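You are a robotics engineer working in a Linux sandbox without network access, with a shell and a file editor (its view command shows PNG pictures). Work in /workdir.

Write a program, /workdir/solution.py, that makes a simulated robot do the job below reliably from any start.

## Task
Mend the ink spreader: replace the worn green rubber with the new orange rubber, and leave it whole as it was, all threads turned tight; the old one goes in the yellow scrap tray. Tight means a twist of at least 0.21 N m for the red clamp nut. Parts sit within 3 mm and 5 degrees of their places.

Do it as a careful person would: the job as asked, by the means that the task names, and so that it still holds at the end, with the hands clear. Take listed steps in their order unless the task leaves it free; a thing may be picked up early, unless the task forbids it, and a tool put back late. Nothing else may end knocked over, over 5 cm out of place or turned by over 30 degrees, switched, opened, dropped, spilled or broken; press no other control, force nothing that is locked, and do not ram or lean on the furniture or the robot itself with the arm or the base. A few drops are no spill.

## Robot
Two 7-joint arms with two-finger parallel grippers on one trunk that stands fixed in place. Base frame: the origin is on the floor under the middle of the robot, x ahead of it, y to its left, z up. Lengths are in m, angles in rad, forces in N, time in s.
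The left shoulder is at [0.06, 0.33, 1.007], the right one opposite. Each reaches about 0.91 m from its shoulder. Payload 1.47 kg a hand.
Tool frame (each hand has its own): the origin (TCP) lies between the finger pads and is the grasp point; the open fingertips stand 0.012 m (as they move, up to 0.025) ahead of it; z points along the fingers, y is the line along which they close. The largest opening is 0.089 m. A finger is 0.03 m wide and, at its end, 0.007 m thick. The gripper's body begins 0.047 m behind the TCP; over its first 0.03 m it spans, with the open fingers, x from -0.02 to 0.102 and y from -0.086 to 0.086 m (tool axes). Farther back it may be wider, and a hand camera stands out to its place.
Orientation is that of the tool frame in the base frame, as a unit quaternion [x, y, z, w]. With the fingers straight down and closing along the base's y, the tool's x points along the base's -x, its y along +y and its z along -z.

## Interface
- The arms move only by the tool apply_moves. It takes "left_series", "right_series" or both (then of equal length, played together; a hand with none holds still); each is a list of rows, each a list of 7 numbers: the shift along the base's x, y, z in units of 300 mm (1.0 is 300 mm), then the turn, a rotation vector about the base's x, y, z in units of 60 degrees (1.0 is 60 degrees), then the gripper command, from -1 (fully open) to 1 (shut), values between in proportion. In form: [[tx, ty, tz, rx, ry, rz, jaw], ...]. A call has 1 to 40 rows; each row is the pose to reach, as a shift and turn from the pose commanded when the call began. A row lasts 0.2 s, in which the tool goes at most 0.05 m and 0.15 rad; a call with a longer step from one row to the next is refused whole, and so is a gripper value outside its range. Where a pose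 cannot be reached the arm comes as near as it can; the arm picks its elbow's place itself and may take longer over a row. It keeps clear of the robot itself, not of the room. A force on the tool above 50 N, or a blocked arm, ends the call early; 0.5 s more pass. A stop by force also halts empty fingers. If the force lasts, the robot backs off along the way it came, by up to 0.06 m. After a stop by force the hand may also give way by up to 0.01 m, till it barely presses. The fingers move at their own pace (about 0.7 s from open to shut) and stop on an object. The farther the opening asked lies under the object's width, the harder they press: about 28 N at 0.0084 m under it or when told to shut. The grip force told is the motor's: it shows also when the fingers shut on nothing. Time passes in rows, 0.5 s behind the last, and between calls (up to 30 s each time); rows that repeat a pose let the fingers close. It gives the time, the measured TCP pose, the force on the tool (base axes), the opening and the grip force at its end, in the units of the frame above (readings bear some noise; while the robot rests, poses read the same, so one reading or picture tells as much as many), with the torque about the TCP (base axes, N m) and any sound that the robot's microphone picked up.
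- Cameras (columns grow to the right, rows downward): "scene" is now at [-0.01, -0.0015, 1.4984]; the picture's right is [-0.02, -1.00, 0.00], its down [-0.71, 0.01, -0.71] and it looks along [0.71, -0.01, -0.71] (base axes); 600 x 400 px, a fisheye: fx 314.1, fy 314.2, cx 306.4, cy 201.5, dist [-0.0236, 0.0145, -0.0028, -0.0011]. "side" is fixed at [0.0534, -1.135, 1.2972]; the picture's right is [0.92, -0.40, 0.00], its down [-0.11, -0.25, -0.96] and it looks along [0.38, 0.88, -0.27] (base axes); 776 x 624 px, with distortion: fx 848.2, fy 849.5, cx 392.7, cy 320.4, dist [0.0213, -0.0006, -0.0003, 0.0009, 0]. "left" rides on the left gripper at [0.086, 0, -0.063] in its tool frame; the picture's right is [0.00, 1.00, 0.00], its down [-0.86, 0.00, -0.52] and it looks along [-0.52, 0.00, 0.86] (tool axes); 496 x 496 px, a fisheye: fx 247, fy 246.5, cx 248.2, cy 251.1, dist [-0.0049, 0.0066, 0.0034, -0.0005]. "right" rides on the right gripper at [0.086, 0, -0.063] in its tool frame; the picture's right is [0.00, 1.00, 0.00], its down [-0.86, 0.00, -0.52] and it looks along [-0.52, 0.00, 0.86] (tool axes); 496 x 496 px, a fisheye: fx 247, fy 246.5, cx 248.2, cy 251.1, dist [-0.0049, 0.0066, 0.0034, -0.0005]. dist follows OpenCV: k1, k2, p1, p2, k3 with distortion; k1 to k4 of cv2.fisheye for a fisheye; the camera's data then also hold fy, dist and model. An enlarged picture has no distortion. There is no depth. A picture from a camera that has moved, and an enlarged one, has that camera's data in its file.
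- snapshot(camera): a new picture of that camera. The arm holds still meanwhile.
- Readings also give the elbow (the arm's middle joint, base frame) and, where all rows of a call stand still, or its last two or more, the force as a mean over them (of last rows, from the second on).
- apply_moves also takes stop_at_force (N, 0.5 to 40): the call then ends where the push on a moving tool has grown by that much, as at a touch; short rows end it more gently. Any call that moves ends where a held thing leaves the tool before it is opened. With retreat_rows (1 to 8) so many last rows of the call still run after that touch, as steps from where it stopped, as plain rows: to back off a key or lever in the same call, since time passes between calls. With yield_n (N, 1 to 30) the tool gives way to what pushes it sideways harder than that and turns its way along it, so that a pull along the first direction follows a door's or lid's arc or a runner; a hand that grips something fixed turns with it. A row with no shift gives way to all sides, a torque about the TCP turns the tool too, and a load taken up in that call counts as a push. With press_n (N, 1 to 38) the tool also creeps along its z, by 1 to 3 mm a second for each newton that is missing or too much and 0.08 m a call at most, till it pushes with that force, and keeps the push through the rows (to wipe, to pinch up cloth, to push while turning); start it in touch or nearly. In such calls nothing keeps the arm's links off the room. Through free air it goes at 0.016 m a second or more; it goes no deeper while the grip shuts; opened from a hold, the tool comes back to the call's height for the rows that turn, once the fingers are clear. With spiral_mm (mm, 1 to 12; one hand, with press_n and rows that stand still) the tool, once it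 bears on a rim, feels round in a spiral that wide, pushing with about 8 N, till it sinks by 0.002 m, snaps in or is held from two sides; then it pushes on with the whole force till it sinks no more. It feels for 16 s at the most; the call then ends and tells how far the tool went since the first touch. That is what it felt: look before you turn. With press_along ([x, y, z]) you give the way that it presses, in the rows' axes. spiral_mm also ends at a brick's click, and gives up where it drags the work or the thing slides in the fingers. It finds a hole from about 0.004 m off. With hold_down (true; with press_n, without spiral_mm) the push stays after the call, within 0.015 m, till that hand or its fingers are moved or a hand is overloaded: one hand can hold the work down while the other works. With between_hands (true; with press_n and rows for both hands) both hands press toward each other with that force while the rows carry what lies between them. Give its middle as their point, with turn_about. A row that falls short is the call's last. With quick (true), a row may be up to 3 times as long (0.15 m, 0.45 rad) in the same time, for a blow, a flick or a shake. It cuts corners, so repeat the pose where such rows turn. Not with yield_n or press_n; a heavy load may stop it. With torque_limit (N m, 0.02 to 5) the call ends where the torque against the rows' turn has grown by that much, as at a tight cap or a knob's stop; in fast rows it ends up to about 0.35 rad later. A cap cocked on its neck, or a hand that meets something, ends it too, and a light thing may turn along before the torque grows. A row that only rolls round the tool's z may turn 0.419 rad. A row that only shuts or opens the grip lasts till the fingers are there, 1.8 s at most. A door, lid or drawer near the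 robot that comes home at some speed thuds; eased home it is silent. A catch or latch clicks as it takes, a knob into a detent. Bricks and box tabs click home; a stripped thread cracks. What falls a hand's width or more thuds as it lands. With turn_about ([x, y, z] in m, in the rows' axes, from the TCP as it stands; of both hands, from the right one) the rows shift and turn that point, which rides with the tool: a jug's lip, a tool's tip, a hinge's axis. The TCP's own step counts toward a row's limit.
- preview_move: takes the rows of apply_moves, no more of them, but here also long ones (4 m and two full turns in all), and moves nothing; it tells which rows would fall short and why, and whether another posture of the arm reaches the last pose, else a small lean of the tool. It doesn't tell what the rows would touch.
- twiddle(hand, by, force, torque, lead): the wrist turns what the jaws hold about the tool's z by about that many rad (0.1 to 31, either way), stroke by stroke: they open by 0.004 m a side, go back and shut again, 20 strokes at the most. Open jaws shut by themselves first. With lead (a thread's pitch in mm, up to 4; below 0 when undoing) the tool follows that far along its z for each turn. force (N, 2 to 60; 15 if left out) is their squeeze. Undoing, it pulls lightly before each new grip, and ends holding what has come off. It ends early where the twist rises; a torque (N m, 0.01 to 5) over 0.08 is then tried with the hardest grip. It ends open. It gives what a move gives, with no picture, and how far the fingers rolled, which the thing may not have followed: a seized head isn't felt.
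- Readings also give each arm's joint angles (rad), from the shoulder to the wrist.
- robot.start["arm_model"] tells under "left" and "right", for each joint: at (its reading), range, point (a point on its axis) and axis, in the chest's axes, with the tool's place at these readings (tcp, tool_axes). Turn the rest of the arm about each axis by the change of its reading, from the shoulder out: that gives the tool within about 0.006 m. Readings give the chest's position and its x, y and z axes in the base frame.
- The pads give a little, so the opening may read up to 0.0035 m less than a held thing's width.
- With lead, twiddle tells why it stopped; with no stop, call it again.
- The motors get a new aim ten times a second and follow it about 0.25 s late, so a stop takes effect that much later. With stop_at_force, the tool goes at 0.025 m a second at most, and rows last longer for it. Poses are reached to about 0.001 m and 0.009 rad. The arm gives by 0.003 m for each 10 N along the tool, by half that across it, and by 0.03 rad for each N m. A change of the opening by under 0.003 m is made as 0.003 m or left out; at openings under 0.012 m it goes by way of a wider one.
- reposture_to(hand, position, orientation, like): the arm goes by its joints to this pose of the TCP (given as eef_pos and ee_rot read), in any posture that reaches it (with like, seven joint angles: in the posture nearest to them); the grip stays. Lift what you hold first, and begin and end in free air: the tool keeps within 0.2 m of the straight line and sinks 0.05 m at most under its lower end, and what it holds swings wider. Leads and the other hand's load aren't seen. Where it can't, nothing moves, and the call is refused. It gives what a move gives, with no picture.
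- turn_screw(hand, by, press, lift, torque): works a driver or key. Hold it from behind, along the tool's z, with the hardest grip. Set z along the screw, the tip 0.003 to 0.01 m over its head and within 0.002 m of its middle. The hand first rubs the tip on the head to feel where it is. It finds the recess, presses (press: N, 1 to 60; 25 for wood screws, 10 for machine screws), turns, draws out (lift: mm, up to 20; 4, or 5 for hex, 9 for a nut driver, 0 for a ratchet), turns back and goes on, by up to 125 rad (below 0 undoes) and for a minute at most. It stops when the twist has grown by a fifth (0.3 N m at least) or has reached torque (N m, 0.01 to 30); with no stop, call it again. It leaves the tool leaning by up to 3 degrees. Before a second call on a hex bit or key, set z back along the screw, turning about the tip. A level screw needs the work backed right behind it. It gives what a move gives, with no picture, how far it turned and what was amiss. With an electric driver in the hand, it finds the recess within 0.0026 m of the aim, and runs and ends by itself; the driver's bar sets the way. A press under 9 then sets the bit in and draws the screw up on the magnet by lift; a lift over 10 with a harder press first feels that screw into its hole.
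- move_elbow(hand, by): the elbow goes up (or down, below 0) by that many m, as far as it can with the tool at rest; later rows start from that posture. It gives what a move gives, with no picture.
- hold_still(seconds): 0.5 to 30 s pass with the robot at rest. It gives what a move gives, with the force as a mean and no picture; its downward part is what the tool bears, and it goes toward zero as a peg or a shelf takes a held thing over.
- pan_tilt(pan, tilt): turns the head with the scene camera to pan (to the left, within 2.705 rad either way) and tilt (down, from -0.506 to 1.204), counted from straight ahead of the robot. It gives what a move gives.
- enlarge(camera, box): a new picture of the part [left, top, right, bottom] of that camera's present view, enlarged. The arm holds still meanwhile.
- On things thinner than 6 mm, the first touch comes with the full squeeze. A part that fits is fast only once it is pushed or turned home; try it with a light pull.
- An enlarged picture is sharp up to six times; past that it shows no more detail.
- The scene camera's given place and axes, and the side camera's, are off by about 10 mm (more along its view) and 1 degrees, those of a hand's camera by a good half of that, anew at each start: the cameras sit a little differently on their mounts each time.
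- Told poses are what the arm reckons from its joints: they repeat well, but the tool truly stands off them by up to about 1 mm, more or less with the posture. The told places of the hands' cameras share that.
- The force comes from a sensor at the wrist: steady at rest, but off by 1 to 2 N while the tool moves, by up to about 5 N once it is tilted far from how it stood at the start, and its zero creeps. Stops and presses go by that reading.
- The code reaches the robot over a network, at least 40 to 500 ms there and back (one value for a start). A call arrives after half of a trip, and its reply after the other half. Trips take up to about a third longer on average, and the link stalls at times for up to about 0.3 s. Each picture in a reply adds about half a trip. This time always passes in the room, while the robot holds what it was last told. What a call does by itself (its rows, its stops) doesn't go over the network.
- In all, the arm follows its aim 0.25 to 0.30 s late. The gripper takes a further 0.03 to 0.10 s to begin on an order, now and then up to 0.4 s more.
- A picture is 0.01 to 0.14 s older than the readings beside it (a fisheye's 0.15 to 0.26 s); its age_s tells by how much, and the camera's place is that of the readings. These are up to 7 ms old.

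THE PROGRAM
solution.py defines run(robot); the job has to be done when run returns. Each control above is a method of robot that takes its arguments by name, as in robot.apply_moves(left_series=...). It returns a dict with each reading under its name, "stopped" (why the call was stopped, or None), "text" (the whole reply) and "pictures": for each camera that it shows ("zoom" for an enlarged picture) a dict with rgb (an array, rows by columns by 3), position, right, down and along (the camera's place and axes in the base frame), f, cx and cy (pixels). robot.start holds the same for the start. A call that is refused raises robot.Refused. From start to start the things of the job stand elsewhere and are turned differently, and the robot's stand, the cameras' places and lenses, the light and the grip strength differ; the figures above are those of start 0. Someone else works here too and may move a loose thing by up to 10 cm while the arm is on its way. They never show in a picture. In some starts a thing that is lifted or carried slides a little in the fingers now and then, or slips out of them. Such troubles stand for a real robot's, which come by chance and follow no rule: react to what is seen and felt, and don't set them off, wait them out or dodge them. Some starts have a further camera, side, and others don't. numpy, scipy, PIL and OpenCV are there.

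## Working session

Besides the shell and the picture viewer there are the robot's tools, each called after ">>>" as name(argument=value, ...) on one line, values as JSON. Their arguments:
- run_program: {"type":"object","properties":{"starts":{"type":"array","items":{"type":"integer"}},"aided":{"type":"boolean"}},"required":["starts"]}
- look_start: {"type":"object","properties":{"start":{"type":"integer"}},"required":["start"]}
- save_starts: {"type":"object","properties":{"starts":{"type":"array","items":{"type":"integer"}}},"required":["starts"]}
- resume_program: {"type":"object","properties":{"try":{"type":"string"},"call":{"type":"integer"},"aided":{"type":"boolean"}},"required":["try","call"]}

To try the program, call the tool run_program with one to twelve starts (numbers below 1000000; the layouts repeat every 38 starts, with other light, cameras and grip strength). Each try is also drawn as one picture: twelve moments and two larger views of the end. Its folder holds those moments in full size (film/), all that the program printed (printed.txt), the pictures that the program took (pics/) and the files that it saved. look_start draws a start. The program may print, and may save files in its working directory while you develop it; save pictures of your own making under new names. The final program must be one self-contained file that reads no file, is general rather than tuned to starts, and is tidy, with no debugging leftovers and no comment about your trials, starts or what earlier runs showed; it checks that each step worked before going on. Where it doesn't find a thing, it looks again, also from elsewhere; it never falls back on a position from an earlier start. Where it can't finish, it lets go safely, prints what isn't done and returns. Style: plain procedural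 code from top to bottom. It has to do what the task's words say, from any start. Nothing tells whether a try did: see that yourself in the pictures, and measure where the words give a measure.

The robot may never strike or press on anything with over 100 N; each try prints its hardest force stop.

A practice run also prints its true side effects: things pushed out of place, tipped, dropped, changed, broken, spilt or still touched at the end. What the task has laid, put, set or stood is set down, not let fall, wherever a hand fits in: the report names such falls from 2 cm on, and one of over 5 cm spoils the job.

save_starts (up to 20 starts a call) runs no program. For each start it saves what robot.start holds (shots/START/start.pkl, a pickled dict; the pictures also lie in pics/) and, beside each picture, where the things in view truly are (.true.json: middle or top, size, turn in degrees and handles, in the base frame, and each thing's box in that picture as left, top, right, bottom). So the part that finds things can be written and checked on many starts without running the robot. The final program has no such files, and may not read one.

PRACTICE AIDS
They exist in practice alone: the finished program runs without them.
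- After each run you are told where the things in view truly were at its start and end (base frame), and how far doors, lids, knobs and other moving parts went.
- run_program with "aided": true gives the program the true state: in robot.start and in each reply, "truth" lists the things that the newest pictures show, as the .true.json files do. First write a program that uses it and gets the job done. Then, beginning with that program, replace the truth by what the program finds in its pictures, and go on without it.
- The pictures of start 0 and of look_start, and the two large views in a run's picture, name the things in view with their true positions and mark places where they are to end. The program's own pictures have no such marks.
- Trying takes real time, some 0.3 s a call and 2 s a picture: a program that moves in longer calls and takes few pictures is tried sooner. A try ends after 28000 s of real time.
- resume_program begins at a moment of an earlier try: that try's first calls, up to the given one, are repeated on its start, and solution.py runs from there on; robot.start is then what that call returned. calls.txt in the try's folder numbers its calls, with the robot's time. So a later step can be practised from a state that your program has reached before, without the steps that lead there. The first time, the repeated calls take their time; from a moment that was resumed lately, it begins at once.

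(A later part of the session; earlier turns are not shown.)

```bash
cd /workdir; cat src/a_base.py
```

```text
"""Mend the ink spreader: swap the worn green rubber for the new orange one.

A flat part's pose is [x, y, yaw]: the point midway between its two holes (or studs) and
the bearing of its back, which for the holder is the side of the handle.
"""
import cv2
import numpy as np
from scipy.optimize import least_squares
from scipy.spatial.transform import Rotation

# The spreader's build (m). Each hand corrects these heights by one touch.
BENCH = 0.85
RUBBER_THICK, BAR_THICK, NUT_THICK = 0.009, 0.008, 0.013
PLATE_TOP = BENCH + 0.008
RUBBER_TOP = PLATE_TOP + RUBBER_THICK
BAR_TOP = RUBBER_TOP + BAR_THICK
NUT_TOP = BAR_TOP + NUT_THICK
STUD_TOP = BENCH + 0.037
HANDLE_TOP = BENCH + 0.022
STOCK_TOP = BENCH + 0.025
TRAY_FLOOR, TRAY_RIM = BENCH + 0.004, BENCH + 0.025
STUD = 0.072                # a stud's distance from the middle
HALF_LENGTH = 0.110
HOLE_RADIUS, STUD_RADIUS, CHAMFER = 0.0045, 0.004, 0.0009
NUT_WIDTH = 0.031
LEAD = 0.00125 / (2 * np.pi)  # thread advance per rad

# The flat parts: how far their edges lie to the back of the line through their holes.
PLATE = {'name': 'the holder', 'colour': 'steel', 'front': -0.015, 'back': 0.015, 'thick': 0.008}
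BAR = {'name': 'the clamp bar', 'colour': 'steel', 'front': -0.013, 'back': 0.013, 'thick': BAR_THICK}
OLD = {'name': 'the worn rubber', 'colour': 'green', 'front': -0.033, 'back': 0.015, 'thick': RUBBER_THICK}
NEW = dict(OLD, name='the new rubber', colour='orange')

# The robot.
FULL_OPEN = 0.0888
CAMERA_PLACE = np.array([0.086, 0.0, -0.063])
CAMERA_AXES = np.array([[0.0, 1.0, 0.0], [-0.85604, 0.0, -0.51691], [-0.51691, 0.0, 0.85604]])
UP = np.array([0.0, 0.0, 1.0])


class Failed(Exception):
    """A step could not be done."""


# ---------------------------------------------------------------- geometry

def spot(pose, left=0.0, back=0.0, z=0.0):
    """The point that lies so far to the left and to the back of a pose, at height z."""
    c, s = np.cos(pose[2]), np.sin(pose[2])
    x, y = pose[0] + back * c - left * s, pose[1] + back * s + left * c
    return np.stack(np.broadcast_arrays(x, y, z), -1)


def pose_between(right, left):
    """The pose of a part from the places of its right and left hole."""
    return np.array([(right[0] + left[0]) / 2, (right[1] + left[1]) / 2,
                     np.arctan2(right[0] - left[0], left[1] - right[1])])


def wrap(angle):
    return (angle + np.pi) % (2 * np.pi) - np.pi


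def gap(a, b):
    """Level distance between two points or poses."""
    return float(np.hypot(a[0] - b[0], a[1] - b[1]))


def at_height(point, z):
    return np.asarray(point, float)[..., :3] * [1, 1, 0] + UP * z


# ---------------------------------------------------------------- arms

def orientation(yaw, pitch=0.0):
    """Fingers down, turned by yaw; pitch raises the camera's side."""
    return Rotation.from_euler('ZY', [yaw, np.pi + pitch])


def new_hand(robot, name):
    """A hand's record: what it was last told, its last reading and its calibration."""
    hand = {'robot': robot, 'name': name, 'side': 1 if name == 'left' else -1,
            'reply': robot.start, 'width': FULL_OPEN, 'yaw': 0.0, 'pitch': 0.0,
            'load': None, 'mount': np.zeros(7), 'shifts': [], 'rise': 0.0}
    hand['shoulder'] = np.array([0.06, 0.33 * hand['side'], 1.007])
    take_present_pose(hand)
    return hand


def reading(hand, what):
    return np.array(hand['reply'][hand['name'] + '_' + what], float)


def take_present_pose(hand):
    """Go on from where the hand is, after a call that did not end where it was sent."""
    hand['pos'] = reading(hand, 'eef_pos')
    hand['rot'] = Rotation.from_quat(reading(hand, 'ee_rot'))
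    x_axis = hand['rot'].as_matrix()[:, 0]
    hand['yaw'] += wrap(np.arctan2(-x_axis[1], -x_axis[0]) - hand['yaw'])


def row(shift, turn, width):
    return [float(v) for v in (*(np.asarray(shift) / 0.3), *(np.asarray(turn) / (np.pi / 3)),
                               1 - 2 * width / FULL_OPEN)]


def play(hand, rows, **options):
    """Run rows, and make sure that what the hand carries is still in it."""
    hand['reply'] = hand['robot'].apply_moves(**{hand['name'] + '_series': rows}, **options)
    if hand['load'] and not holds(hand, hand['load']['width']):
        take_present_pose(hand)
        raise Failed('%s slipped from the fingers' % hand['load']['name'])
    return hand['reply']['stopped']


def move(hand, pos=None, yaw=None, pitch=None, width=None, step=0.045, guard=None, rest=0):
    """Go straight to a pose. With guard (N) it ends at a touch. Returns whether it got there."""
    pos = hand['pos'] if pos is None else np.asarray(pos, float)
    yaw = hand['yaw'] if yaw is None else yaw
    pitch = hand['pitch'] if pitch is None else pitch
    if abs(yaw - hand['yaw']) > 3.0 and not move(hand, (pos + hand['pos']) / 2, (yaw + hand['yaw']) / 2,
                                                 pitch, width, step, guard):
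        return False
    hand['width'] = hand['width'] if width is None else width
    shift = pos - hand['pos']
    turn = (orientation(yaw, pitch) * hand['rot'].inv()).as_rotvec()
    options = {'stop_at_force': guard} if guard else {}
    if not guard and hand['width'] > 0 and np.linalg.norm(turn) > 0.5:
        options['quick'] = True
    turn_step = 0.3 if 'quick' in options else 0.14
    count = int(np.ceil(max(np.linalg.norm(shift) / step, np.linalg.norm(turn) / turn_step, 1)))
    count = min(count, 40 - rest)
    rows = [row(shift * k / count, turn * k / count, hand['width']) for k in range(1, count + 1)]
    stopped = play(hand, rows + rows[-1:] * rest, **options)
    start = hand['pos']
    hand.update(pos=pos, yaw=yaw, pitch=pitch, rot=orientation(yaw, pitch))
    now = reading(hand, 'eef_pos')
    if stopped and guard and np.linalg.norm(turn) < 0.02 and shift.any():
        hand['pos'] = start + shift * ((now - start) @ shift) / (shift @ shift)
    elif stopped or np.linalg.norm(now - pos) > 0.008:
        take_present_pose(hand)
        return False
    return not stopped


def lift_to(hand, z, **options):
    return move(hand, at_height(hand['pos'], z), **options)


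def set_jaws(hand, width):
    """Open to a width, or shut hard with 0. Returns the opening that results."""
    move(hand, width=width)
    return float(reading(hand, 'width'))


def holds(hand, width):
    return abs(reading(hand, 'width') - width) < 0.005 and reading(hand, 'grasp_force') > 5


def settle(hand, pos, yaw, pitch=0.0):
    """Go to a pose and take out what the arm falls short of it."""
    move(hand, pos, yaw, pitch, rest=2)
    for _ in range(3):
        short = pos - reading(hand, 'eef_pos')
        turn = (orientation(yaw, pitch) * Rotation.from_quat(reading(hand, 'ee_rot')).inv()).as_rotvec()[2]
        if np.linalg.norm(short) < 0.0003 and abs(turn) < 0.002:
            break
        move(hand, hand['pos'] + np.clip(short, -0.001, 0.001) * 0.7, hand['yaw'] + np.clip(turn, -0.01, 0.01) * 0.7, rest=1)


def rest_force(hand):
    """The upward force on the tool at rest."""
    hand['reply'] = hand['robot'].hold_still(seconds=0.5)
    return float(reading(hand, 'wrist_force')[2])


def facing(hand, pose):
    """The hand's yaw for working at its end of a part: jaws across it, camera over its middle."""
    middle = hand['side'] * np.radians(165)
    return middle + wrap(pose[2] + hand['side'] * np.pi / 2 - middle)


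def tool_height(hand, tips, width):
    """The TCP height that puts the fingertips at a height; they reach out as they close."""
    ahead = np.interp(width, [0.0, 0.02, 0.03, 0.04, 0.05, 0.06, 0.07, 0.089],
                      [0.0248, 0.0258, 0.0254, 0.0246, 0.0232, 0.0216, 0.0194, 0.012])
    return tips + ahead + hand['rise']


def reach_limit(z):
    """How far from its shoulder, measured level, an upright tool can work at height z."""
    return 0.076 + np.sqrt(0.642 ** 2 - (z + 0.247 - 1.007) ** 2)


def in_reach(hand, pos):
    """The nearest point to pos at the same height that the upright tool reaches."""
    share = min(1.0, reach_limit(pos[2]) / gap(pos, hand['shoulder']))
    return at_height(hand['shoulder'] + (np.asarray(pos) - hand['shoulder']) * share, pos[2])


def travel(hand, pos, yaw, width=None, height=BENCH + 0.095):
    """Go over the things on the bench to a pose above them, and come to rest there."""
    pos = in_reach(hand, pos)
    if gap(pos, hand['pos']) > 0.004 and hand['pos'][2] < min(height, pos[2]) - 0.002:
        move(hand, in_reach(hand, at_height(hand['pos'], min(height, pos[2]))))
    if not move(hand, pos, yaw, 0.0, width, rest=2):
        raise Failed('the %s hand cannot get to its place' % hand['name'])


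def stand_by(hand):
    """Rise and wait on the hand's own side, out of the other's way."""
    travel(hand, np.array([0.44, 0.34 * hand['side'], BENCH + 0.18]), hand['side'] * np.pi / 2)


# ---------------------------------------------------------------- cameras

def mounted(told, mount):
    """A camera with its mount's shift, turn and focal error taken out."""
    return dict(told, place=told['place'] + mount[:3] @ told['axes'],
                axes=Rotation.from_rotvec(mount[3:6]).as_matrix() @ told['axes'],
                f=told['f'] * (1 + mount[6]), fy=told['fy'] * (1 + mount[6]))


def look(hand, box=None):
    """A picture of the resting hand's camera, placed in the frame of that arm's readings."""
    if box is None:
        picture = hand['robot'].snapshot(camera=hand['name'])['pictures'][hand['name']]
    else:
        picture = hand['robot'].enlarge(camera=hand['name'], box=box)['pictures']['zoom']
    axes = np.array([picture['right'], picture['down'], picture['along']])
    tool_axes = axes.T @ CAMERA_AXES
    tool_place = np.array(picture['position']) - tool_axes @ CAMERA_PLACE
    hand['shifts'].append(tool_place - reading(hand, 'eef_pos'))
    shift = np.median(hand['shifts'][-9:], axis=0)
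    fisheye = picture.get('model') == 'fisheye'
    corner = 0.5 if fisheye else 0.0    # the fisheye's centre is counted from the first pixel's corner
    told = {'rgb': np.asarray(picture['rgb'], np.float32), 'place': picture['position'] - shift,
            'axes': axes, 'f': picture['f'], 'fy': picture.get('fy', picture['f']),
            'cx': picture['cx'] - corner, 'cy': picture['cy'] - corner,
            'dist': picture['dist'] if fisheye else None,
            'tool_place': tool_place - shift, 'tool_axes': tool_axes}
    return dict(mounted(told, hand['mount']), told=told)


def project(view, points):
    """The pixels at which points are seen."""
    ray = (np.asarray(points) - view['place']) @ view['axes'].T
    if view['dist'] is None:
        scale = 1 / np.maximum(ray[..., 2], 1e-6)
    else:
        radius = np.hypot(ray[..., 0], ray[..., 1]) + 1e-12
        angle = np.arctan2(radius, ray[..., 2])
        scale = angle * np.polyval([*view['dist'][::-1], 1], angle ** 2) / radius
    return np.stack([view['cx'] + view['f'] * scale * ray[..., 0],
                     view['cy'] + view['fy'] * scale * ray[..., 1]], -1)


def colours(view, points):
    """The colours seen at a two-dimensional array of points; black outside the picture."""
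    pixels = project(view, points).astype(np.float32)
    return cv2.remap(view['rgb'], pixels[..., 0], pixels[..., 1], cv2.INTER_LINEAR)


def plane_grid(centre, z, half, cell):
    """A level square of points: rows run along x, columns along y."""
    steps = np.arange(-round(half / cell), round(half / cell) + 1) * cell
    return spot([centre[0], centre[1], 0.0], steps[None, :], steps[:, None], z)


def ramp(value, low, high):
    return np.clip((value - low) / (high - low), 0, 1)


def colour_match(rgb, colour):
    """How well each pixel has a part's colour, from 0 to 1."""
    r, g, b = rgb[..., 0], rgb[..., 1], rgb[..., 2]
    if colour == 'red':
        return ramp((r - g - np.maximum(g - b, (b - g) / 2)) / (r + 25), 0.08, 0.2)
    if colour == 'green':
        return ramp((g - np.maximum(r, b)) / (g + 25), 0.02, 0.1)
    if colour == 'steel':
        return ramp(np.ptp(rgb, axis=-1) / (g + 25), 0.4, 0.25) * ramp(g, 25, 50)
    warmth = (r - b) / (r + 25)
    yellowness = (g - b) / np.maximum(r - b, 1)
    if colour == 'orange':
        return ramp(warmth, 0.2, 0.35) * ramp(yellowness, 0.1, 0.25) * ramp(yellowness, 0.92, 0.8)
    if colour == 'yellow':
        return ramp(warmth, 0.12, 0.25) * ramp(yellowness, 0.65, 0.8)
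    return ramp(warmth, 0.04, 0.14) * ramp(warmth, 0.6, 0.5) * ramp(yellowness, 0.1, 0.3) * ramp(r, 50, 80)


def find_patch(view, colour, size, z, centre, half, turn=np.pi / 2):
    """The best rectangle (length, width) of a colour at a height: (pose of its middle, score)."""
    cell = 0.002
    grid = plane_grid(centre, z, half, cell)
    match = colour_match(colours(view, grid), colour).astype(np.float32)
    kernel_grid = plane_grid([0, 0], 0, np.hypot(*size) / 2 + 0.02, cell)
    best, best_score = None, -1.0
    for yaw in np.arange(-turn, turn, np.radians(2.5)):
        back = kernel_grid[..., 0] * np.cos(yaw) + kernel_grid[..., 1] * np.sin(yaw)
        left = kernel_grid[..., 1] * np.cos(yaw) - kernel_grid[..., 0] * np.sin(yaw)
        outside = np.maximum(abs(left) - size[0] / 2, abs(back) - size[1] / 2)
        inner, border = outside < 0, (outside >= 0) & (outside < 0.016)
        kernel = (inner / inner.sum() - border / border.sum()).astype(np.float32)
        score = cv2.filter2D(match, -1, kernel, borderType=cv2.BORDER_CONSTANT)
        peak = np.unravel_index(score.argmax(), score.shape)
        if score[peak] > best_score:
            best, best_score = np.array([*grid[peak][:2], yaw]), float(score[peak])
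    return best, best_score


def nut_hole(view, point):
    """The middle of the hole in a nut's upper face, from a point near it; None if not seen."""
    point = np.array(point, float)
    for _ in range(3):
        grid = plane_grid(point, point[2], 0.011, 0.00025)
        radius = np.linalg.norm(grid - point, axis=-1)
        rgb = colours(view, grid)
        red = rgb[..., 0] - (rgb[..., 1] + rgb[..., 2]) / 2
        face = np.median(red[(radius > 0.0065) & (radius < 0.010)])
        hole = np.percentile(red[radius < 0.0045], 50)
        weight = ramp((face - red) / max(face - hole, 8), 0.25, 0.75) * (radius < 0.0075)
        if weight.sum() < 100:
            return None
        point = (grid * weight[..., None]).sum((0, 1)) / weight.sum()
    diameter = 2 * np.sqrt(weight.sum() / np.pi) * 0.00025
    return point if 0.0068 < diameter < 0.011 else None


def find_nuts(view, z, centre, half):
    """The middles of the red nuts whose upper faces lie at about that height, best first."""
    grid = plane_grid(centre, z, half + 0.02, 0.001)
    match = colour_match(colours(view, grid), 'red').astype(np.float32)
    radius = np.linalg.norm(plane_grid([0, 0], 0, 0.022, 0.001), axis=-1)
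    face, hole, around = (radius > 0.006) & (radius < 0.0145), radius < 0.003, (radius > 0.018) & (radius < 0.022)
    kernel = face / face.sum() - 0.4 * hole / hole.sum() - 0.5 * around / around.sum()
    score = cv2.filter2D(match, -1, kernel.astype(np.float32), borderType=cv2.BORDER_CONSTANT)
    nuts = []
    while score.max() > 0.5:
        peak = grid[np.unravel_index(score.argmax(), score.shape)]
        score[np.linalg.norm(grid - peak, axis=-1) < 0.025] = 0
        middle = nut_hole(view, peak)
        if middle is not None:
            nuts.append(middle)
    return nuts


def find_whole_spreader(view, centre, half):
    """The pose of the assembled spreader from its two nuts and the handle behind them."""
    nuts = sorted(find_nuts(view, NUT_TOP, centre, half), key=lambda nut: nut[1])
    best, best_share = None, 0.3
    for i, right in enumerate(nuts):
        for left in nuts[i + 1:]:
            if abs(gap(right, left) - 2 * STUD) < 0.016:
                pose = pose_between(right, left)
                handle = plane_grid(spot(pose, 0, 0.052), HANDLE_TOP, 0.02, 0.002)
                share = colour_match(colours(view, handle), 'wood').mean()
                if share > best_share:
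                    best, best_share = pose, share
    return best
```

```bash
cd /workdir; cat src/a_edges.py src/b_prep.py
```

```text
# ---------------------------------------------------------------- outlines

def edge_map(view, grid, blur, faint):
    """The colour edges on a level grid, as complex numbers: strength (0 to 1) and twice the normal's angle."""
    shade = cv2.GaussianBlur(np.log(colours(view, grid) + 25), (0, 0), blur)
    slope = np.gradient(shade, axis=0) + 1j * np.gradient(shade, axis=1)
    return (slope ** 2).sum(-1) / ((abs(slope) ** 2).sum(-1) + faint ** 2)


def mean_over(image, offsets, cell, weights=1.0):
    """For each cell of a grid, the weighted mean of the image at the given offsets (m) from it."""
    steps = np.round(offsets[:, :2] / cell).astype(int)
    half = abs(steps).max()
    kernel = np.zeros((2 * half + 1, 2 * half + 1), np.float32)
    np.add.at(kernel, (steps[:, 0] + half, steps[:, 1] + half), weights / len(steps))
    return cv2.filter2D(image.astype(np.float32), -1, kernel, borderType=cv2.BORDER_CONSTANT)


def outline_score(edges, offsets, normals, cell):
    """For each cell of an edge map, how well an outline placed there runs along edges."""
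    return (mean_over(edges.real, offsets, cell, np.cos(2 * normals))
            + mean_over(edges.imag, offsets, cell, np.sin(2 * normals)))


def strip_outline(strip):
    """Points round a strip's upper face and its holes: left, back, the normal's angle from the back, side."""
    lengthwise = np.linspace(-0.106, 0.106, 72)
    across = np.linspace(strip['front'] + 0.003, strip['back'] - 0.003, 36)
    circle = np.linspace(0, 2 * np.pi, 24, endpoint=False)
    sides = [(lengthwise, strip['front'], np.pi), (lengthwise, strip['back'], 0.0),
             (HALF_LENGTH, across, np.pi / 2), (-HALF_LENGTH, across, -np.pi / 2)]
    sides += [(end * STUD + HOLE_RADIUS * np.sin(circle), HOLE_RADIUS * np.cos(circle), circle) for end in (1, -1)]
    return np.concatenate([np.stack(np.broadcast_arrays(*side, k)) for k, side in enumerate(sides)], axis=1)


def on_strip(lie, left=0.0, back=0.0):
    """A point of a strip's upper face."""
    return spot(lie, left, back, lie[3] + lie[4] * np.asarray(left))


def in_picture(view, points):
    pixels = project(view, points)
    size = np.array(view['rgb'].shape[1::-1])
    return ((pixels > 3) & (pixels < size - 4)).all(-1) & (colours(view, points[None])[0].max(-1) > 8)


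def fit_strip(view, strip, lie, leeway):
    """Pull a strip's outline onto the edges seen; leeway (m) is how far its height may be off.

    Returns the better lie, and for each edge and hole the share found (nan if out of view).
    """
    left, back, normal, side = strip_outline(strip)
    start = np.r_[lie, 0.0]
    guess = start.copy()
    for reach in (0.005, 0.0035, 0.0025, 0.0015, 0.0015):
        points = on_strip(guess, left, back)
        normals = spot([0, 0, guess[2]], np.sin(normal), np.cos(normal))
        offsets = np.linspace(-reach, reach, 41)
        shade = np.sqrt(colours(view, points[:, None] + normals[:, None] * offsets[:, None]))
        slope = np.linalg.norm(np.gradient(shade, offsets, axis=1), axis=-1)
        slope = cv2.GaussianBlur(slope, (0, 0), 0.006 / reach, sigmaY=0.01)
        peak = slope.argmax(1)
        seen = in_picture(view, points)
        found = seen & (peak > 0) & (peak < 40) & (slope.max(1) > 120)
        edge = project(view, points + normals * offsets[peak][:, None])
        tangent = project(view, points + np.cross(normals, UP) * 0.001) - project(view, points)
        outward = tangent[:, ::-1] * [1, -1] * (np.where(side < 4, 1, -1) / np.linalg.norm(tangent, axis=1))[:, None]

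        def misfit(guess):
            """The last unknown is how many pixels a bright part spreads in the picture."""
            pixels = project(view, on_strip(guess, left, back))
            errors = (((pixels - edge) * outward).sum(1) + guess[5]) * found
            return np.r_[errors, (guess - start)[3:] / [leeway, leeway * 10, 0.3]]

        fit = least_squares(misfit, guess, x_scale=[0.001] * 5 + [1], loss='soft_l1', f_scale=0.3)
        guess = fit.x
    good = found & (abs(fit.fun[:-3]) < 1.0)
    return guess[:5], np.array([good[side == k].mean() if seen[side == k].mean() > 0.4 else np.nan for k in range(6)])


def find_strip(view, strip, z, centre, half, yaws, handle=False):
    """Search a square for a strip with its upper face at about that height: (rough lie, score).

    With handle, only a strip counts that lies on the holder.
    """
    cell = 0.0015
    grid = plane_grid(centre, z, half + 0.125, cell)
    edges = edge_map(view, grid, 1.0, 0.04)
    face = colour_match(colours(view, grid), strip['colour']) - 0.5 * abs(edges)
    wood = colour_match(colours(view, at_height(grid, HANDLE_TOP)), 'wood')
    left, back, normal, _ = strip_outline(strip)
    inner = np.mgrid[-0.106:0.106:54j, strip['front'] + 0.004:strip['back'] - 0.004:5j].reshape(2, -1)
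    grip_left, grip_back = np.mgrid[-0.07:0.07:47j, 0.022:0.042:7j].reshape(2, -1)
    beyond = abs(grid - at_height(centre, z)).max(-1) > half
    best, best_score = None, -1.0
    for yaw in yaws:
        turned = [0, 0, yaw]
        scores = [outline_score(edges, spot(turned, left, back), normal + yaw, cell),
                  mean_over(face, spot(turned, *inner), cell)]
        if handle:
            scores.append(mean_over(wood, spot(turned, grip_left, grip_back), cell,
                                    np.where(abs(grip_left) < 0.046, 1.5, -1.5)))
        score = np.mean(scores, axis=0) - beyond
        peak = np.unravel_index(score.argmax(), score.shape)
        if score[peak] > best_score:
            best, best_score = np.array([*grid[peak][:2], yaw, z, 0.0]), float(score[peak])
    return best, best_score


def stud_tip(view, guess, reach):
    """The middle of a stud's tip, from its flat end, its chamfer and its flanks: (point, score)."""
    cell = 0.0001
    guess = at_height(guess, STUD_TOP)
    away = np.arctan2(*(guess - view['place'])[1::-1])
    circle = np.linspace(-np.pi, np.pi, 72, endpoint=False)
    depths = np.linspace(CHAMFER, 0.009, 12)
    parts = [(circle, STUD_RADIUS - CHAMFER, 0.0), (circle[abs(abs(circle) - np.pi / 2) < 0.5], STUD_RADIUS, CHAMFER),
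             (np.pi / 2, STUD_RADIUS, depths), (-np.pi / 2, STUD_RADIUS, depths)]
    angle, radius, depth = np.concatenate([np.stack(np.broadcast_arrays(*part)) for part in parts], axis=1)
    rays = spot([*guess[:2], away], radius * np.sin(angle), radius * np.cos(angle), STUD_TOP - depth) - view['place']
    offsets = view['place'] + rays * (STUD_TOP - view['place'][2]) / rays[:, 2:] - guess
    grid = plane_grid(guess, STUD_TOP, reach + 0.016, cell)
    score = outline_score(edge_map(view, grid, 1.5, 0.03), offsets, angle + away, cell)
    score[np.linalg.norm(grid - guess, axis=-1) > reach] = -1
    peak = np.unravel_index(score.argmax(), score.shape)
    return grid[peak], float(score[peak])


def nut_face(view, guess, reach):
    """The middle of a nut's upper face, from its rim and its hole: (point, score)."""
    cell = 0.0001
    circle = np.linspace(0, 2 * np.pi, 72, endpoint=False)
    grid = plane_grid(guess, guess[2], reach + 0.018, cell)
    score = 0
    for radius, blur in ((0.00435, 2), (0.0157, 3)):
        ring = spot([0, 0, 0], radius * np.sin(circle), radius * np.cos(circle))
        score = score + outline_score(edge_map(view, grid, blur, 0.02), ring, circle, cell) / 2
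    score[np.linalg.norm(grid - guess, axis=-1) > reach] = -1
    peak = np.unravel_index(score.argmax(), score.shape)
    return grid[peak], float(score[peak])

# ---------------------------------------------------------------- getting ready

def survey(hand, find, what):
    """Look over the hand's side of the bench from one place after another until find sees its thing."""
    side = hand['side']
    for x, y, z, yaw in ((0.54, 0.18, 0.25, 0.15), (0.60, 0.10, 0.22, 0.5), (0.46, 0.28, 0.30, 0.15),
                         (0.62, 0.26, 0.22, 1.2), (0.52, 0.02, 0.28, 0.6), (0.56, 0.20, 0.25, 3.1)):
        travel(hand, np.array([x, y * side, BENCH + z]), yaw * side, None if hand['load'] else FULL_OPEN)
        found = find(look(hand))
        if found is not None:
            return found
    raise Failed('%s is not to be seen' % what)


def see_spreader(view):
    return find_whole_spreader(view, [0.58, 0.0], 0.32)


def see_tray(view):
    pose, score = find_patch(view, 'yellow', (0.28, 0.13), TRAY_RIM - 0.005, [0.58, -0.28], 0.36)
    return pose if score > 0.6 else None


def see_stock(view):
    pose, score = find_patch(view, 'orange', (0.22, 0.048), STOCK_TOP, [0.58, 0.28], 0.36)
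    return pose if score > 0.6 else None


def calibrate(hand, spreader):
    """Work out how the hand's camera sits from views of the two nuts. Returns the spreader's pose."""
    side = hand['side']
    for _ in range(3):
        sightings = []
        for yaw, z in ((1.0, 0.15), (3.0, 0.15), (4.9, 0.15), (4.7, 0.085), (3.0, 0.085), (1.3, 0.085)):
            travel(hand, spot(spreader, 0.05 * side, -0.005, BENCH + z), yaw * side, FULL_OPEN)
            view = look(hand)
            for nut in find_nuts(view, NUT_TOP, spreader, 0.12):
                for end in (-1, 1):
                    if gap(nut, spot(spreader, end * STUD)) < 0.035:
                        sightings.append((view['told'], end, project(view, nut)))

        def misfit(guess):
            errors = [guess[:7] / ([0.02] * 3 + [0.035] * 3 + [0.01])]
            for told, end, pixel in sightings:
                view, nut = mounted(told, guess[:7]), spot(guess[7:], end * STUD, 0, NUT_TOP)
                errors.append((project(view, nut) - pixel) / view['f'] * np.linalg.norm(nut - view['place']) * 1000)
            return np.concatenate(errors)

        if len(sightings) >= 7:
            fit = least_squares(misfit, np.r_[np.zeros(7), spreader], x_scale=0.001, loss='soft_l1', f_scale=0.3)
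            note('calib', len(sightings), fit.x * 1000, np.abs(fit.fun[7:]).max(), np.std(fit.fun[7:]))
            if np.percentile(abs(fit.fun[7:]), 85) < 0.7:
                hand['mount'] = fit.x[:7]
                return fit.x[7:]
        spreader = survey(hand, see_spreader, 'the spreader')
    raise Failed('the %s camera could not be calibrated' % hand['name'])


def locate_whole(hand, spreader):
    """Hover over the hand's end of the assembled spreader and measure its pose afresh."""
    side = hand['side']
    for attempt in range(5):
        travel(hand, spot(spreader, side * 0.04, 0, BENCH + 0.125), facing(hand, spreader))
        seen = find_whole_spreader(look(hand), spreader, 0.2)
        if seen is not None and gap(seen, spreader) < 0.02 and abs(seen[2] - spreader[2]) < 0.2:
            return seen
        spreader = survey(hand, see_spreader, 'the spreader') if seen is None else seen
    raise Failed('the spreader is not where it was seen')


def feel_height(hand, spreader):
    """Touch the clamp bar with the shut fingers, to know this arm's height error."""
    for _ in range(3):
        above = spot(spreader, hand['side'] * 0.032, 0, BAR_TOP + 0.04)
        travel(hand, above, facing(hand, spreader), 0.0)
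        hand['rise'] = 0.0
        expected = tool_height(hand, BAR_TOP, 0.0)
        touched = not lift_to(hand, expected - 0.006, step=0.003, guard=2.5)
        rise = reading(hand, 'eef_pos')[2] - expected
        lift_to(hand, above[2] + 0.01)
        note('rise', rise)
        if touched and abs(rise) < 0.005:
            hand['rise'] = rise
            return
        spreader = locate_whole(hand, spreader)
    raise Failed('the clamp bar is not at its height')
```

```bash
cd /workdir; cat src/c_strips.py src/d_nuts.py
```

```text
# ---------------------------------------------------------------- bar and rubbers

def see_strip(view, strip, guess, half):
    """A strip's lie, looked for first where it should be and then all round; None if not seen."""
    near = guess[2] + np.radians(np.arange(-8, 9, 2))
    anyhow = np.radians(np.arange(-180, 180, 2.5) if strip is NEW else np.arange(-90, 90, 2.5))
    if strip is OLD:
        anyhow = np.r_[anyhow, anyhow + np.pi]
    searches = [(guess[3], 0.025, near, 0.0002), (guess[3], half, anyhow, 0.01)]
    searches += [(BENCH + height + strip['thick'], half, anyhow, 0.01) for height in (0.0, 0.015, 0.03)]
    for z, span, yaws, leeway in searches:
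        rough, score = find_strip(view, strip, z, guess, span, yaws)
        lie, shares = fit_strip(view, strip, rough, leeway)
        note('see', strip['name'], score, lie, shares)
        if score > 0.55 and np.nanmin(shares[:4], initial=1) > 0.45 and np.nansum(shares[:4]) > 2.1:
            return lie
    return None


def locate_strip(hand, strip, guess):
    """Hover over a strip and measure its lie."""
    for _ in range(5):
        travel(hand, spot(guess, hand['side'] * 0.04, 0, guess[3] + 0.105), facing(hand, guess), 0.065)
        lie = see_strip(look(hand), strip, guess, 0.15)
        if lie is not None and gap(lie, guess) < 0.015 and abs(wrap(lie[2] - guess[2])) < 0.15:
            return lie
        guess = survey(hand, lambda view: see_strip(view, strip, guess, 0.3), strip['name']) if lie is None else lie
    raise Failed('%s cannot be measured' % strip['name'])


def tool_frame(hand):
    return reading(hand, 'eef_pos'), Rotation.from_quat(reading(hand, 'ee_rot'))


def note_grip(hand, lie):
    """Remember where the holes of the held strip are in the tool's frame."""
    place, turn = tool_frame(hand)
    hand['load']['holes'] = turn.inv().apply(on_strip(lie, np.array([-STUD, STUD])) - place)


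def held_lie(hand):
    place, turn = tool_frame(hand)
    right, left = place + turn.apply(hand['load']['holes'])
    return np.r_[pose_between(right, left), (right[2] + left[2]) / 2, (left[2] - right[2]) / (2 * STUD)]


def tool_pose_for(hand, pose, z):
    """The tool's position, yaw and pitch that put the held strip level at a pose, its upper face at z."""
    right, left = hand['load']['holes']
    pitch = np.arctan((left - right)[2] / (left - right)[0])
    line = orientation(0.0, pitch).apply(left - right)
    yaw = facing(hand, pose)
    yaw += wrap(pose[2] + np.pi / 2 - np.arctan2(line[1], line[0]) - yaw)
    return spot(pose, 0, 0, z) - orientation(yaw, pitch).apply((right + left) / 2), yaw, pitch


def grip_shift(hand):
    """How the held strip is seen to lie, against what is remembered: left, back, yaw, height, slope."""
    strip, lie = hand['load']['strip'], held_lie(hand)
    squash = (strip['back'] - strip['front'] - reading(hand, 'width')) / 2
    seen, shares = fit_strip(look(hand), dict(strip, front=strip['front'] + squash, back=strip['back'] - squash), lie, 0.01)
    shift = seen - lie
    shift[:2] = Rotation.from_euler('z', -lie[2]).apply([*shift[:2], 0])[1::-1]
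    note('grip', shift * 1000, shares)
    return shift


def take_strip(hand, strip, lie):
    """Grip a strip near the hand's end of it and lift it to carrying height."""
    width = strip['back'] - strip['front']
    grip = on_strip(lie, hand['side'] * GRIP, (strip['front'] + strip['back']) / 2)
    low = tool_height(hand, grip[2] - strip['thick'] + 0.0012, width)
    travel(hand, at_height(grip, low + 0.035), facing(hand, lie), width + 0.014)
    empty = rest_force(hand)
    lift_to(hand, low, step=0.005, guard=5)
    if hand['pos'][2] > low + 0.003:
        raise Failed('something is in the way of the fingers at %s' % strip['name'])
    set_jaws(hand, 0.0)
    if not holds(hand, width):
        raise Failed('%s was not gripped' % strip['name'])
    hand['load'] = {'name': strip['name'], 'strip': strip, 'width': width}
    note_grip(hand, lie)
    hand['load']['bias'] = grip_shift(hand)
    for z in (hand['pos'][2] + 0.007, tool_pose_for(hand, lie, CARRY + strip['thick'])[0][2]):
        lift_to(hand, z, step=0.004)
        weight = empty - rest_force(hand)
        note('weight', weight)
        if weight > 3.2:
            raise Failed('%s sticks' % strip['name'])
    grip_shift(hand)


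def carry_strip(hand, pose):
    pos, yaw, pitch = tool_pose_for(hand, pose, CARRY + hand['load']['strip']['thick'])
    if not move(hand, pos, yaw, pitch, step=0.03, rest=2):
        raise Failed('the %s hand cannot get to its place' % hand['name'])


def release(hand):
    """Open the fingers a little and rise."""
    width, hand['load'] = hand['load']['width'], None
    set_jaws(hand, width + 0.014)
    lift_to(hand, hand['pos'][2] + 0.045)


def set_strip_down(hand, pose, floor):
    """Carry the held strip to a pose and set it down on what is there. Returns its lie."""
    strip = hand['load']['strip']
    carry_strip(hand, pose)
    grip_shift(hand)
    low = tool_pose_for(hand, pose, floor + strip['thick'])[0][2]
    lift_to(hand, low - 0.004, step=0.003, guard=3.5)
    lie = held_lie(hand)
    note('set down', lie[3] - floor - strip['thick'])
    release(hand)
    return lie


def see_stud(hand, view, guess):
    """A stud's tip from an enlarged picture of where it should be; None if not seen."""
    corner = np.clip(np.round(project(view, at_height(guess, STUD_TOP - 0.002))) - 45, 0, np.array(view['rgb'].shape[1::-1]) - 90)
    tip, score = stud_tip(look(hand, [int(v) for v in (*corner, *(corner + 90))]), guess, 0.005)
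    note('stud', (tip - at_height(guess, STUD_TOP)) * 1000, score)
    return tip if score > 0.33 else None


def see_holder(view, top, centre, half):
    """The holder's rough pose, from its handle and the strip that lies uppermost on it."""
    strip, z = top
    lie, score = find_strip(view, strip, z, centre, half, np.radians(np.arange(-90, 90, 2.0)), handle=True)
    note('holder', lie, score)
    return lie[:3] if score > 0.45 else None


def locate_studs(hand, holder, top):
    """With a strip in the hand, go alongside the holder and measure both studs. Returns its pose."""
    side = hand['side']
    for attempt in range(4):
        aside = 0.05 if gap(spot(holder, 0, 0.05), hand['shoulder']) < reach_limit(CARRY + 0.03) else -0.05
        middle = (hand['load']['strip']['front'] + hand['load']['strip']['back']) / 2
        tips = {}
        for end, along in ((side, 0.0), (-side, -0.05)):
            carry_strip(hand, [*spot(holder, side * along, aside - middle)[:2], holder[2]])
            view = look(hand)
            tips[end] = see_stud(hand, view, spot(holder, end * STUD))
        if tips[1] is not None and tips[-1] is not None and abs(gap(tips[1], tips[-1]) - 2 * STUD) < 0.0015:
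            note('studs apart', gap(tips[1], tips[-1]))
            return pose_between(tips[-1], tips[1])
        seen = see_holder(view, top, holder, 0.12) if attempt == 0 else None
        holder = survey(hand, lambda view: see_holder(view, top, holder, 0.2), 'the holder') if seen is None else seen
    raise Failed('the studs cannot be measured')


def lay_on_studs(hand, holder, top, trial=(0, 0, 0)):
    """Put the held strip on the studs, down on the strip that lies uppermost. Returns the holder's pose."""
    strip = hand['load']['strip']
    holder = locate_studs(hand, holder, top)
    carry_strip(hand, holder)
    shift = grip_shift(hand)
    lie = held_lie(hand)
    note_grip(hand, np.r_[spot(lie, 0, shift[1])[:2], lie[2] + shift[2], lie[3:]])
    aim = np.r_[spot(holder, trial[0], trial[1])[:2], holder[2] + trial[2]]
    pos, yaw, pitch = tool_pose_for(hand, aim, STUD_TOP + 0.002 + strip['thick'])
    settle(hand, pos, yaw, pitch)
    free = rest_force(hand)
    note('over studs', held_lie(hand), holder)
    for _ in range(3):
        lift_to(hand, hand['pos'][2] - 0.002, step=0.002)
        note('push', rest_force(hand) - free)
    seat = tool_pose_for(hand, aim, top[1] + strip['thick'])[0][2]
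    lift_to(hand, seat - 0.003, step=0.003, guard=5)
    note('seated', held_lie(hand)[3] - top[1] - strip['thick'], rest_force(hand) - free)
    grip_shift(hand)
    release(hand)
    return holder


# ---------------------------------------------------------------- nuts

def roll(hand, angle, advance=0.0, pace=0.41, **options):
    """Turn the tool about its own axis, rising by advance for each rad. Returns whether it was stopped."""
    count = int(np.ceil(abs(angle) / pace))
    rows = [row(UP * advance * angle * k / count, UP * angle * k / count, hand['width']) for k in range(1, count + 1)]
    wrist = reading(hand, 'joint angles')[6]
    stopped = play(hand, rows, **options)
    if stopped:
        hand['yaw'] += hand['side'] * (reading(hand, 'joint angles')[6] - wrist)
        take_present_pose(hand)
    else:
        hand['pos'] = hand['pos'] + UP * advance * angle
        hand['yaw'] += angle
        hand['rot'] = orientation(hand['yaw'])
    return stopped


def wind_up(hand, sense):
    """Let go of the nut, turn the wrist as far back as a stroke in that sense needs, and grip again."""
    set_jaws(hand, NUT_WIDTH + 0.011)
    roll(hand, -hand['side'] * reading(hand, 'joint angles')[6] - sense * STROKE / 2)
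    set_jaws(hand, 0.0)
    if not holds(hand, NUT_WIDTH):
        raise Failed('the nut is not between the fingers')


def see_nut(view, guess, half, other):
    nuts = [nut for nut in find_nuts(view, guess[2], guess, half) if gap(nut, other) > 0.025]
    return min(nuts, key=lambda nut: gap(nut, guess), default=None)


def locate_nut(hand, guess, other, yaw):
    """Measure the middle of a nut's upper face, from straight above and then aslant."""
    for _ in range(5):
        rays = []
        for behind in (0.06, 0.0):
            travel(hand, spot([*guess[:2], yaw], 0, behind, guess[2] + 0.06), yaw, NUT_WIDTH + 0.015)
            view = look(hand)
            nut = see_nut(view, guess, 0.13, other)
            if nut is None or gap(nut, guess) > 0.02:
                break
            rays.append((view['place'], (nut - view['place']) / np.linalg.norm(nut - view['place'])))
        else:
            sideways = [np.eye(3) - np.outer(ray, ray) for _, ray in rays]
            return np.linalg.solve(sum(sideways), sum(s @ place for s, (place, _) in zip(sideways, rays)))
        guess = survey(hand, lambda view: see_nut(view, guess, 0.25, other), 'a nut') if nut is None else nut
    raise Failed('a nut cannot be measured')


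def grip_nut(hand, nut):
    """Come down round a nut from just above it and shut the fingers."""
    low = tool_height(hand, nut[2] - NUT_THICK + NUT_GRIP, NUT_WIDTH)
    settle(hand, at_height(nut, low + 0.02), hand['yaw'])
    lift_to(hand, low, step=0.005, guard=5)
    if hand['pos'][2] > low + 0.002:
        raise Failed('something is in the way of the fingers at a nut')
    set_jaws(hand, 0.0)
    if not holds(hand, NUT_WIDTH):
        raise Failed('a nut was not gripped')


def nut_height(hand, bottom):
    """The TCP height that puts the held nut's underside at a height."""
    return tool_height(hand, bottom + NUT_GRIP, NUT_WIDTH)


def undo_nut(hand):
    """Turn the gripped nut until a light pull lifts it off its stud."""
    for stroke in range(14):
        wind_up(hand, 1)
        roll(hand, STROKE, LEAD)
        if stroke >= 6:
            z, slack = hand['pos'][2], rest_force(hand)
            lift_to(hand, z + 0.004, step=0.002)
            pull = slack - rest_force(hand)
            note('pull', pull)
            if pull < 2.0:
                hand['load'] = {'name': 'a nut', 'width': NUT_WIDTH}
                lift_to(hand, nut_height(hand, CARRY), step=0.004)
                return
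            lift_to(hand, z, step=0.002)
    raise Failed('a nut does not come off')


def park_nut(hand, holder):
    """Set the held nut down beside the handle. Returns the middle of its upper face."""
    place = spot(holder, hand['side'] * NUT_PARK[0], NUT_PARK[1], BENCH + NUT_THICK)
    roll(hand, facing(hand, holder) - hand['yaw'])
    travel(hand, at_height(place, hand['pos'][2]), hand['yaw'])
    lift_to(hand, nut_height(hand, BENCH) - 0.003, step=0.003, guard=3)
    note('parked', hand['pos'][2] - nut_height(hand, BENCH))
    release(hand)
    return place


def set_nut_on(hand, holder, trial=(0, 0)):
    """Bring the held nut to its stud and lower it onto the thread's start."""
    side, yaw = hand['side'], facing(hand, holder)
    stud = spot(holder, side * STUD)
    travel(hand, spot(holder, side * (STUD + 0.035), 0, nut_height(hand, CARRY)), yaw)
    view = look(hand)
    tip = see_stud(hand, view, stud)
    tool = reading(hand, 'eef_pos')
    middle = nut_hole(view, at_height(tool, tool[2] - nut_height(hand, -NUT_THICK)))
    note('nut in hand', (middle - tool) * 1000)
    aim = tip - (middle - tool) + spot([0, 0, holder[2]], *trial)
    travel(hand, at_height(aim, hand['pos'][2]), yaw)
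    settle(hand, at_height(aim, nut_height(hand, STUD_TOP + 0.002)), yaw)
    lift_to(hand, nut_height(hand, STUD_TOP - 0.009), step=0.002, guard=3)
    note('nut on', reading(hand, 'eef_pos')[2] - nut_height(hand, STUD_TOP), rest_force(hand))
    hand['load'] = None
```

```bash
cd /workdir; cat src/x2.py; echo -------; cat src/x3.py; echo ------; cat src/x4.py; echo ------; cat src/x5.py
```

```text
GRIP, CARRY, STROKE, NUT_GRIP, NUT_PARK = 0.068, STUD_TOP + 0.008, 5.6, 0.003, (0.085, 0.06)
def save(name, *things):
    _pickle.dump([{k: v for k, v in h.items() if k != 'robot'} if isinstance(h, dict) else h for h in things], open(name + '.pkl', 'wb')); note('SAVED', name, _N[0])
def run(robot):
    L, R = new_hand(robot, 'left'), new_hand(robot, 'right')
    stock = survey(L, see_stock, 'stock'); stand_by(L)
    tray = survey(R, see_tray, 'tray')
    sp = survey(R, see_spreader, 'spreader')
    sp = calibrate(R, sp); feel_height(R, sp); stand_by(R)
    sp = calibrate(L, sp); feel_height(L, sp)
    parks = {}
    for hand in (L, R):
        s = hand['side']
        nut = locate_nut(hand, spot(sp, s * STUD, 0, NUT_TOP), spot(sp, -s * STUD), facing(hand, sp)); note('nut', nut - spot(sp, s * STUD, 0, NUT_TOP))
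        grip_nut(hand, at_height(nut, NUT_TOP)); undo_nut(hand); parks[s] = park_nut(hand, sp)
        if s > 0: stand_by(hand)
    take_strip(R, BAR, locate_strip(R, BAR, np.r_[sp, BAR_TOP, 0]))
    bar = set_strip_down(R, [*spot(sp, 0, 0.06)[:2], sp[2]], HANDLE_TOP)
    travel(R, spot(tray, -0.04, 0, BENCH + 0.19), facing(R, tray)); tray = see_tray(look(R)); note('tray', tray)
    take_strip(R, OLD, locate_strip(R, OLD, np.r_[sp, RUBBER_TOP, 0]))
    set_strip_down(R, [*spot(tray, 0, 0.009)[:2], tray[2]], TRAY_FLOOR); stand_by(R)
    take_strip(L, NEW, locate_strip(L, NEW, np.r_[spot(stock, 0, 0.009)[:2], stock[2], STOCK_TOP, 0]))
    save('s1', L, R, sp, bar, parks[1], parks[-1])
    sp = lay_on_studs(L, sp, (PLATE, PLATE_TOP))
    take_strip(L, BAR, locate_strip(L, BAR, bar))
    save('s2', L, R, sp, bar, parks[1], parks[-1])
    sp = lay_on_studs(L, sp, (NEW, RUBBER_TOP))
    nut = locate_nut(L, parks[1], parks[-1], facing(L, sp)); note('nut', nut - parks[1])
    grip_nut(L, at_height(nut, BENCH + NUT_THICK)); L['load'] = {'name': 'a nut', 'width': NUT_WIDTH}
    lift_to(L, nut_height(L, CARRY), step=0.01)
    save('s3', L, R, sp, bar, parks[1], parks[-1])
    set_nut_on(L, sp); look(L)
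    for k in range(5):
        wind_up(L, -1); roll(L, -STROKE, LEAD); note('F', rest_force(L))
    look(L)
    save('s4', L, R, sp, bar, parks[1], parks[-1])
-------

GRIP, CARRY, STROKE, NUT_GRIP, NUT_PARK = 0.068, STUD_TOP + 0.008, 5.6, 0.003, (0.085, 0.06)
def twist(hand):
    hand['reply'] = hand['robot'].hold_still(seconds=1.0)
    return reading(hand, 'torque')[2]
def run(robot):
    L, R, sp, bar, p1, p2 = restore(robot)
    wind_up(L, -1); roll(L, -STROKE, LEAD); note('T', twist(L))
    wind_up(L, -1); t0 = twist(L); look(L); n = 0
    for k in range(27):
        roll(L, -0.2, LEAD); t = twist(L) - t0; note('T', k, t, reading(L, 'wrist_force'), reading(L, 'width'))
        if t > 0.08:
            look(L); n += 1
        if t > 0.33 or n > 8: break
    look(L)
    set_jaws(L, 0.042); note('T open', twist(L) - t0); look(L)
------

GRIP, CARRY, STROKE, NUT_GRIP, NUT_PARK = 0.068, STUD_TOP + 0.008, 5.6, 0.003, (0.085, 0.06)
def twist(hand):
    hand['reply'] = hand['robot'].hold_still(seconds=1.0)
    return reading(hand, 'torque')[2]
def run(robot):
    L, R, sp, bar, p1, p2 = restore(robot)
    r = robot.hold_still(seconds=0.5)
    for h in (L, R):
        h['reply'] = r; h['load'] = None; h['yaw'] = h['side'] * np.pi / 2; take_present_pose(h); h['pitch'] = 0.0
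    nut = locate_nut(L, spot(sp, STUD, 0, NUT_TOP), spot(sp, -STUD), sp[2] + np.radians(195))
    roll(L, np.radians(75)); grip_nut(L, at_height(nut, NUT_TOP))
    move(R, yaw=sp[2] - np.radians(195), width=0.046)
    nut = locate_nut(R, spot(sp, -STUD, 0, NUT_TOP), spot(sp, STUD), sp[2] - np.radians(195))
    roll(R, -np.radians(75)); grip_nut(R, at_height(nut, NUT_TOP)); look(R)
    robot.snapshot(camera='side'); robot.snapshot(camera='scene')
    set_jaws(R, 0.042)
    for a in (60, 90, 110, 130, 150):
        p = robot.preview_move(right_series=[row([0,0,0], UP * np.radians(a) * k / 8, 0.042) for k in range(1, 9)])
        note(a, p['text'][:300])
    roll(R, np.radians(90)); robot.snapshot(camera='side'); robot.snapshot(camera='scene')
    roll(R, -np.radians(90)); set_jaws(R, 0); t0 = twist(R)
    for k in range(8):
        roll(R, 0.05, LEAD); note('T undo', k, twist(R) - t0)
    roll(R, 1.0, LEAD); set_jaws(R, .042); set_jaws(R, 0); t0 = twist(R)
    roll(R, -1.9, LEAD, pace=0.2, torque_limit=0.1); note('T', twist(R) - t0); look(R)
    for n in range(3):
        set_jaws(R, .042); roll(R, sp[2] - np.radians(190) - R['yaw']); set_jaws(R, 0); t0 = twist(R)
        for k in range(12):
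            roll(R, -0.15, LEAD); t = twist(R) - t0; note('T', k, t, reading(R, 'wrist_force'), reading(R, 'width'))
            if k % 3 == 2: look(R)
        if t > 1.0: break
    set_jaws(R, .042); set_jaws(L, .042); look(R)
------

GRIP, CARRY, STROKE, NUT_GRIP, NUT_PARK = 0.068, STUD_TOP + 0.008, 5.6, 0.003, (0.085, 0.06)
def zoom(hand, view, p, half=45):
    corner = np.clip(np.round(project(view, p)) - half, 0, np.array(view['rgb'].shape[1::-1]) - 2 * half)
    return look(hand, [int(v) for v in (*corner, *(corner + 2 * half))])
def run(robot):
    L, R, sp, bar, p1, p2 = restore(robot); hand = L; strip = NEW
    for dl, db, far in ((1.5,0,0),(-1.5,0,0),(2.2,0,0),(-2.2,0,0),(3,0,0),(0,1.5,1.5),(0,-1.5,-1.5),(0,2.2,2.2),(0,-2.2,-2.2),(0,0,2.2),(0,0,-2.2),(0,0,3.2),(0,0,-4.5),(0,3.2,0)):
        sp = locate_studs(hand, sp, (PLATE, PLATE_TOP))
        carry_strip(hand, sp)
        shift = grip_shift(hand); lie = held_lie(hand)
        note_grip(hand, np.r_[spot(lie, 0, shift[1])[:2], lie[2] + shift[2], lie[3:]])
        aim = pose_between(spot(sp, -STUD + dl / 1000, far / 1000), spot(sp, STUD + dl / 1000, db / 1000))
        pos, yaw, pitch = tool_pose_for(hand, aim, STUD_TOP + 0.002 + strip['thick'])
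        settle(hand, pos, yaw, pitch)
        free = rest_force(hand); t0 = reading(hand, 'torque'); out = []
        for d in (0.004, 0.002, 0.002):
            lift_to(hand, hand['pos'][2] - d, step=0.002)
            f = rest_force(hand) - free; out += [f, (reading(hand, 'torque') - t0)[0]]
            if f > 4: break
        note('TRIAL', dl, db, far, np.array(out), sp)
        lift_to(hand, pos[2] + 0.006, step=0.004)
    sp = lay_on_studs(L, sp, (PLATE, PLATE_TOP))
```

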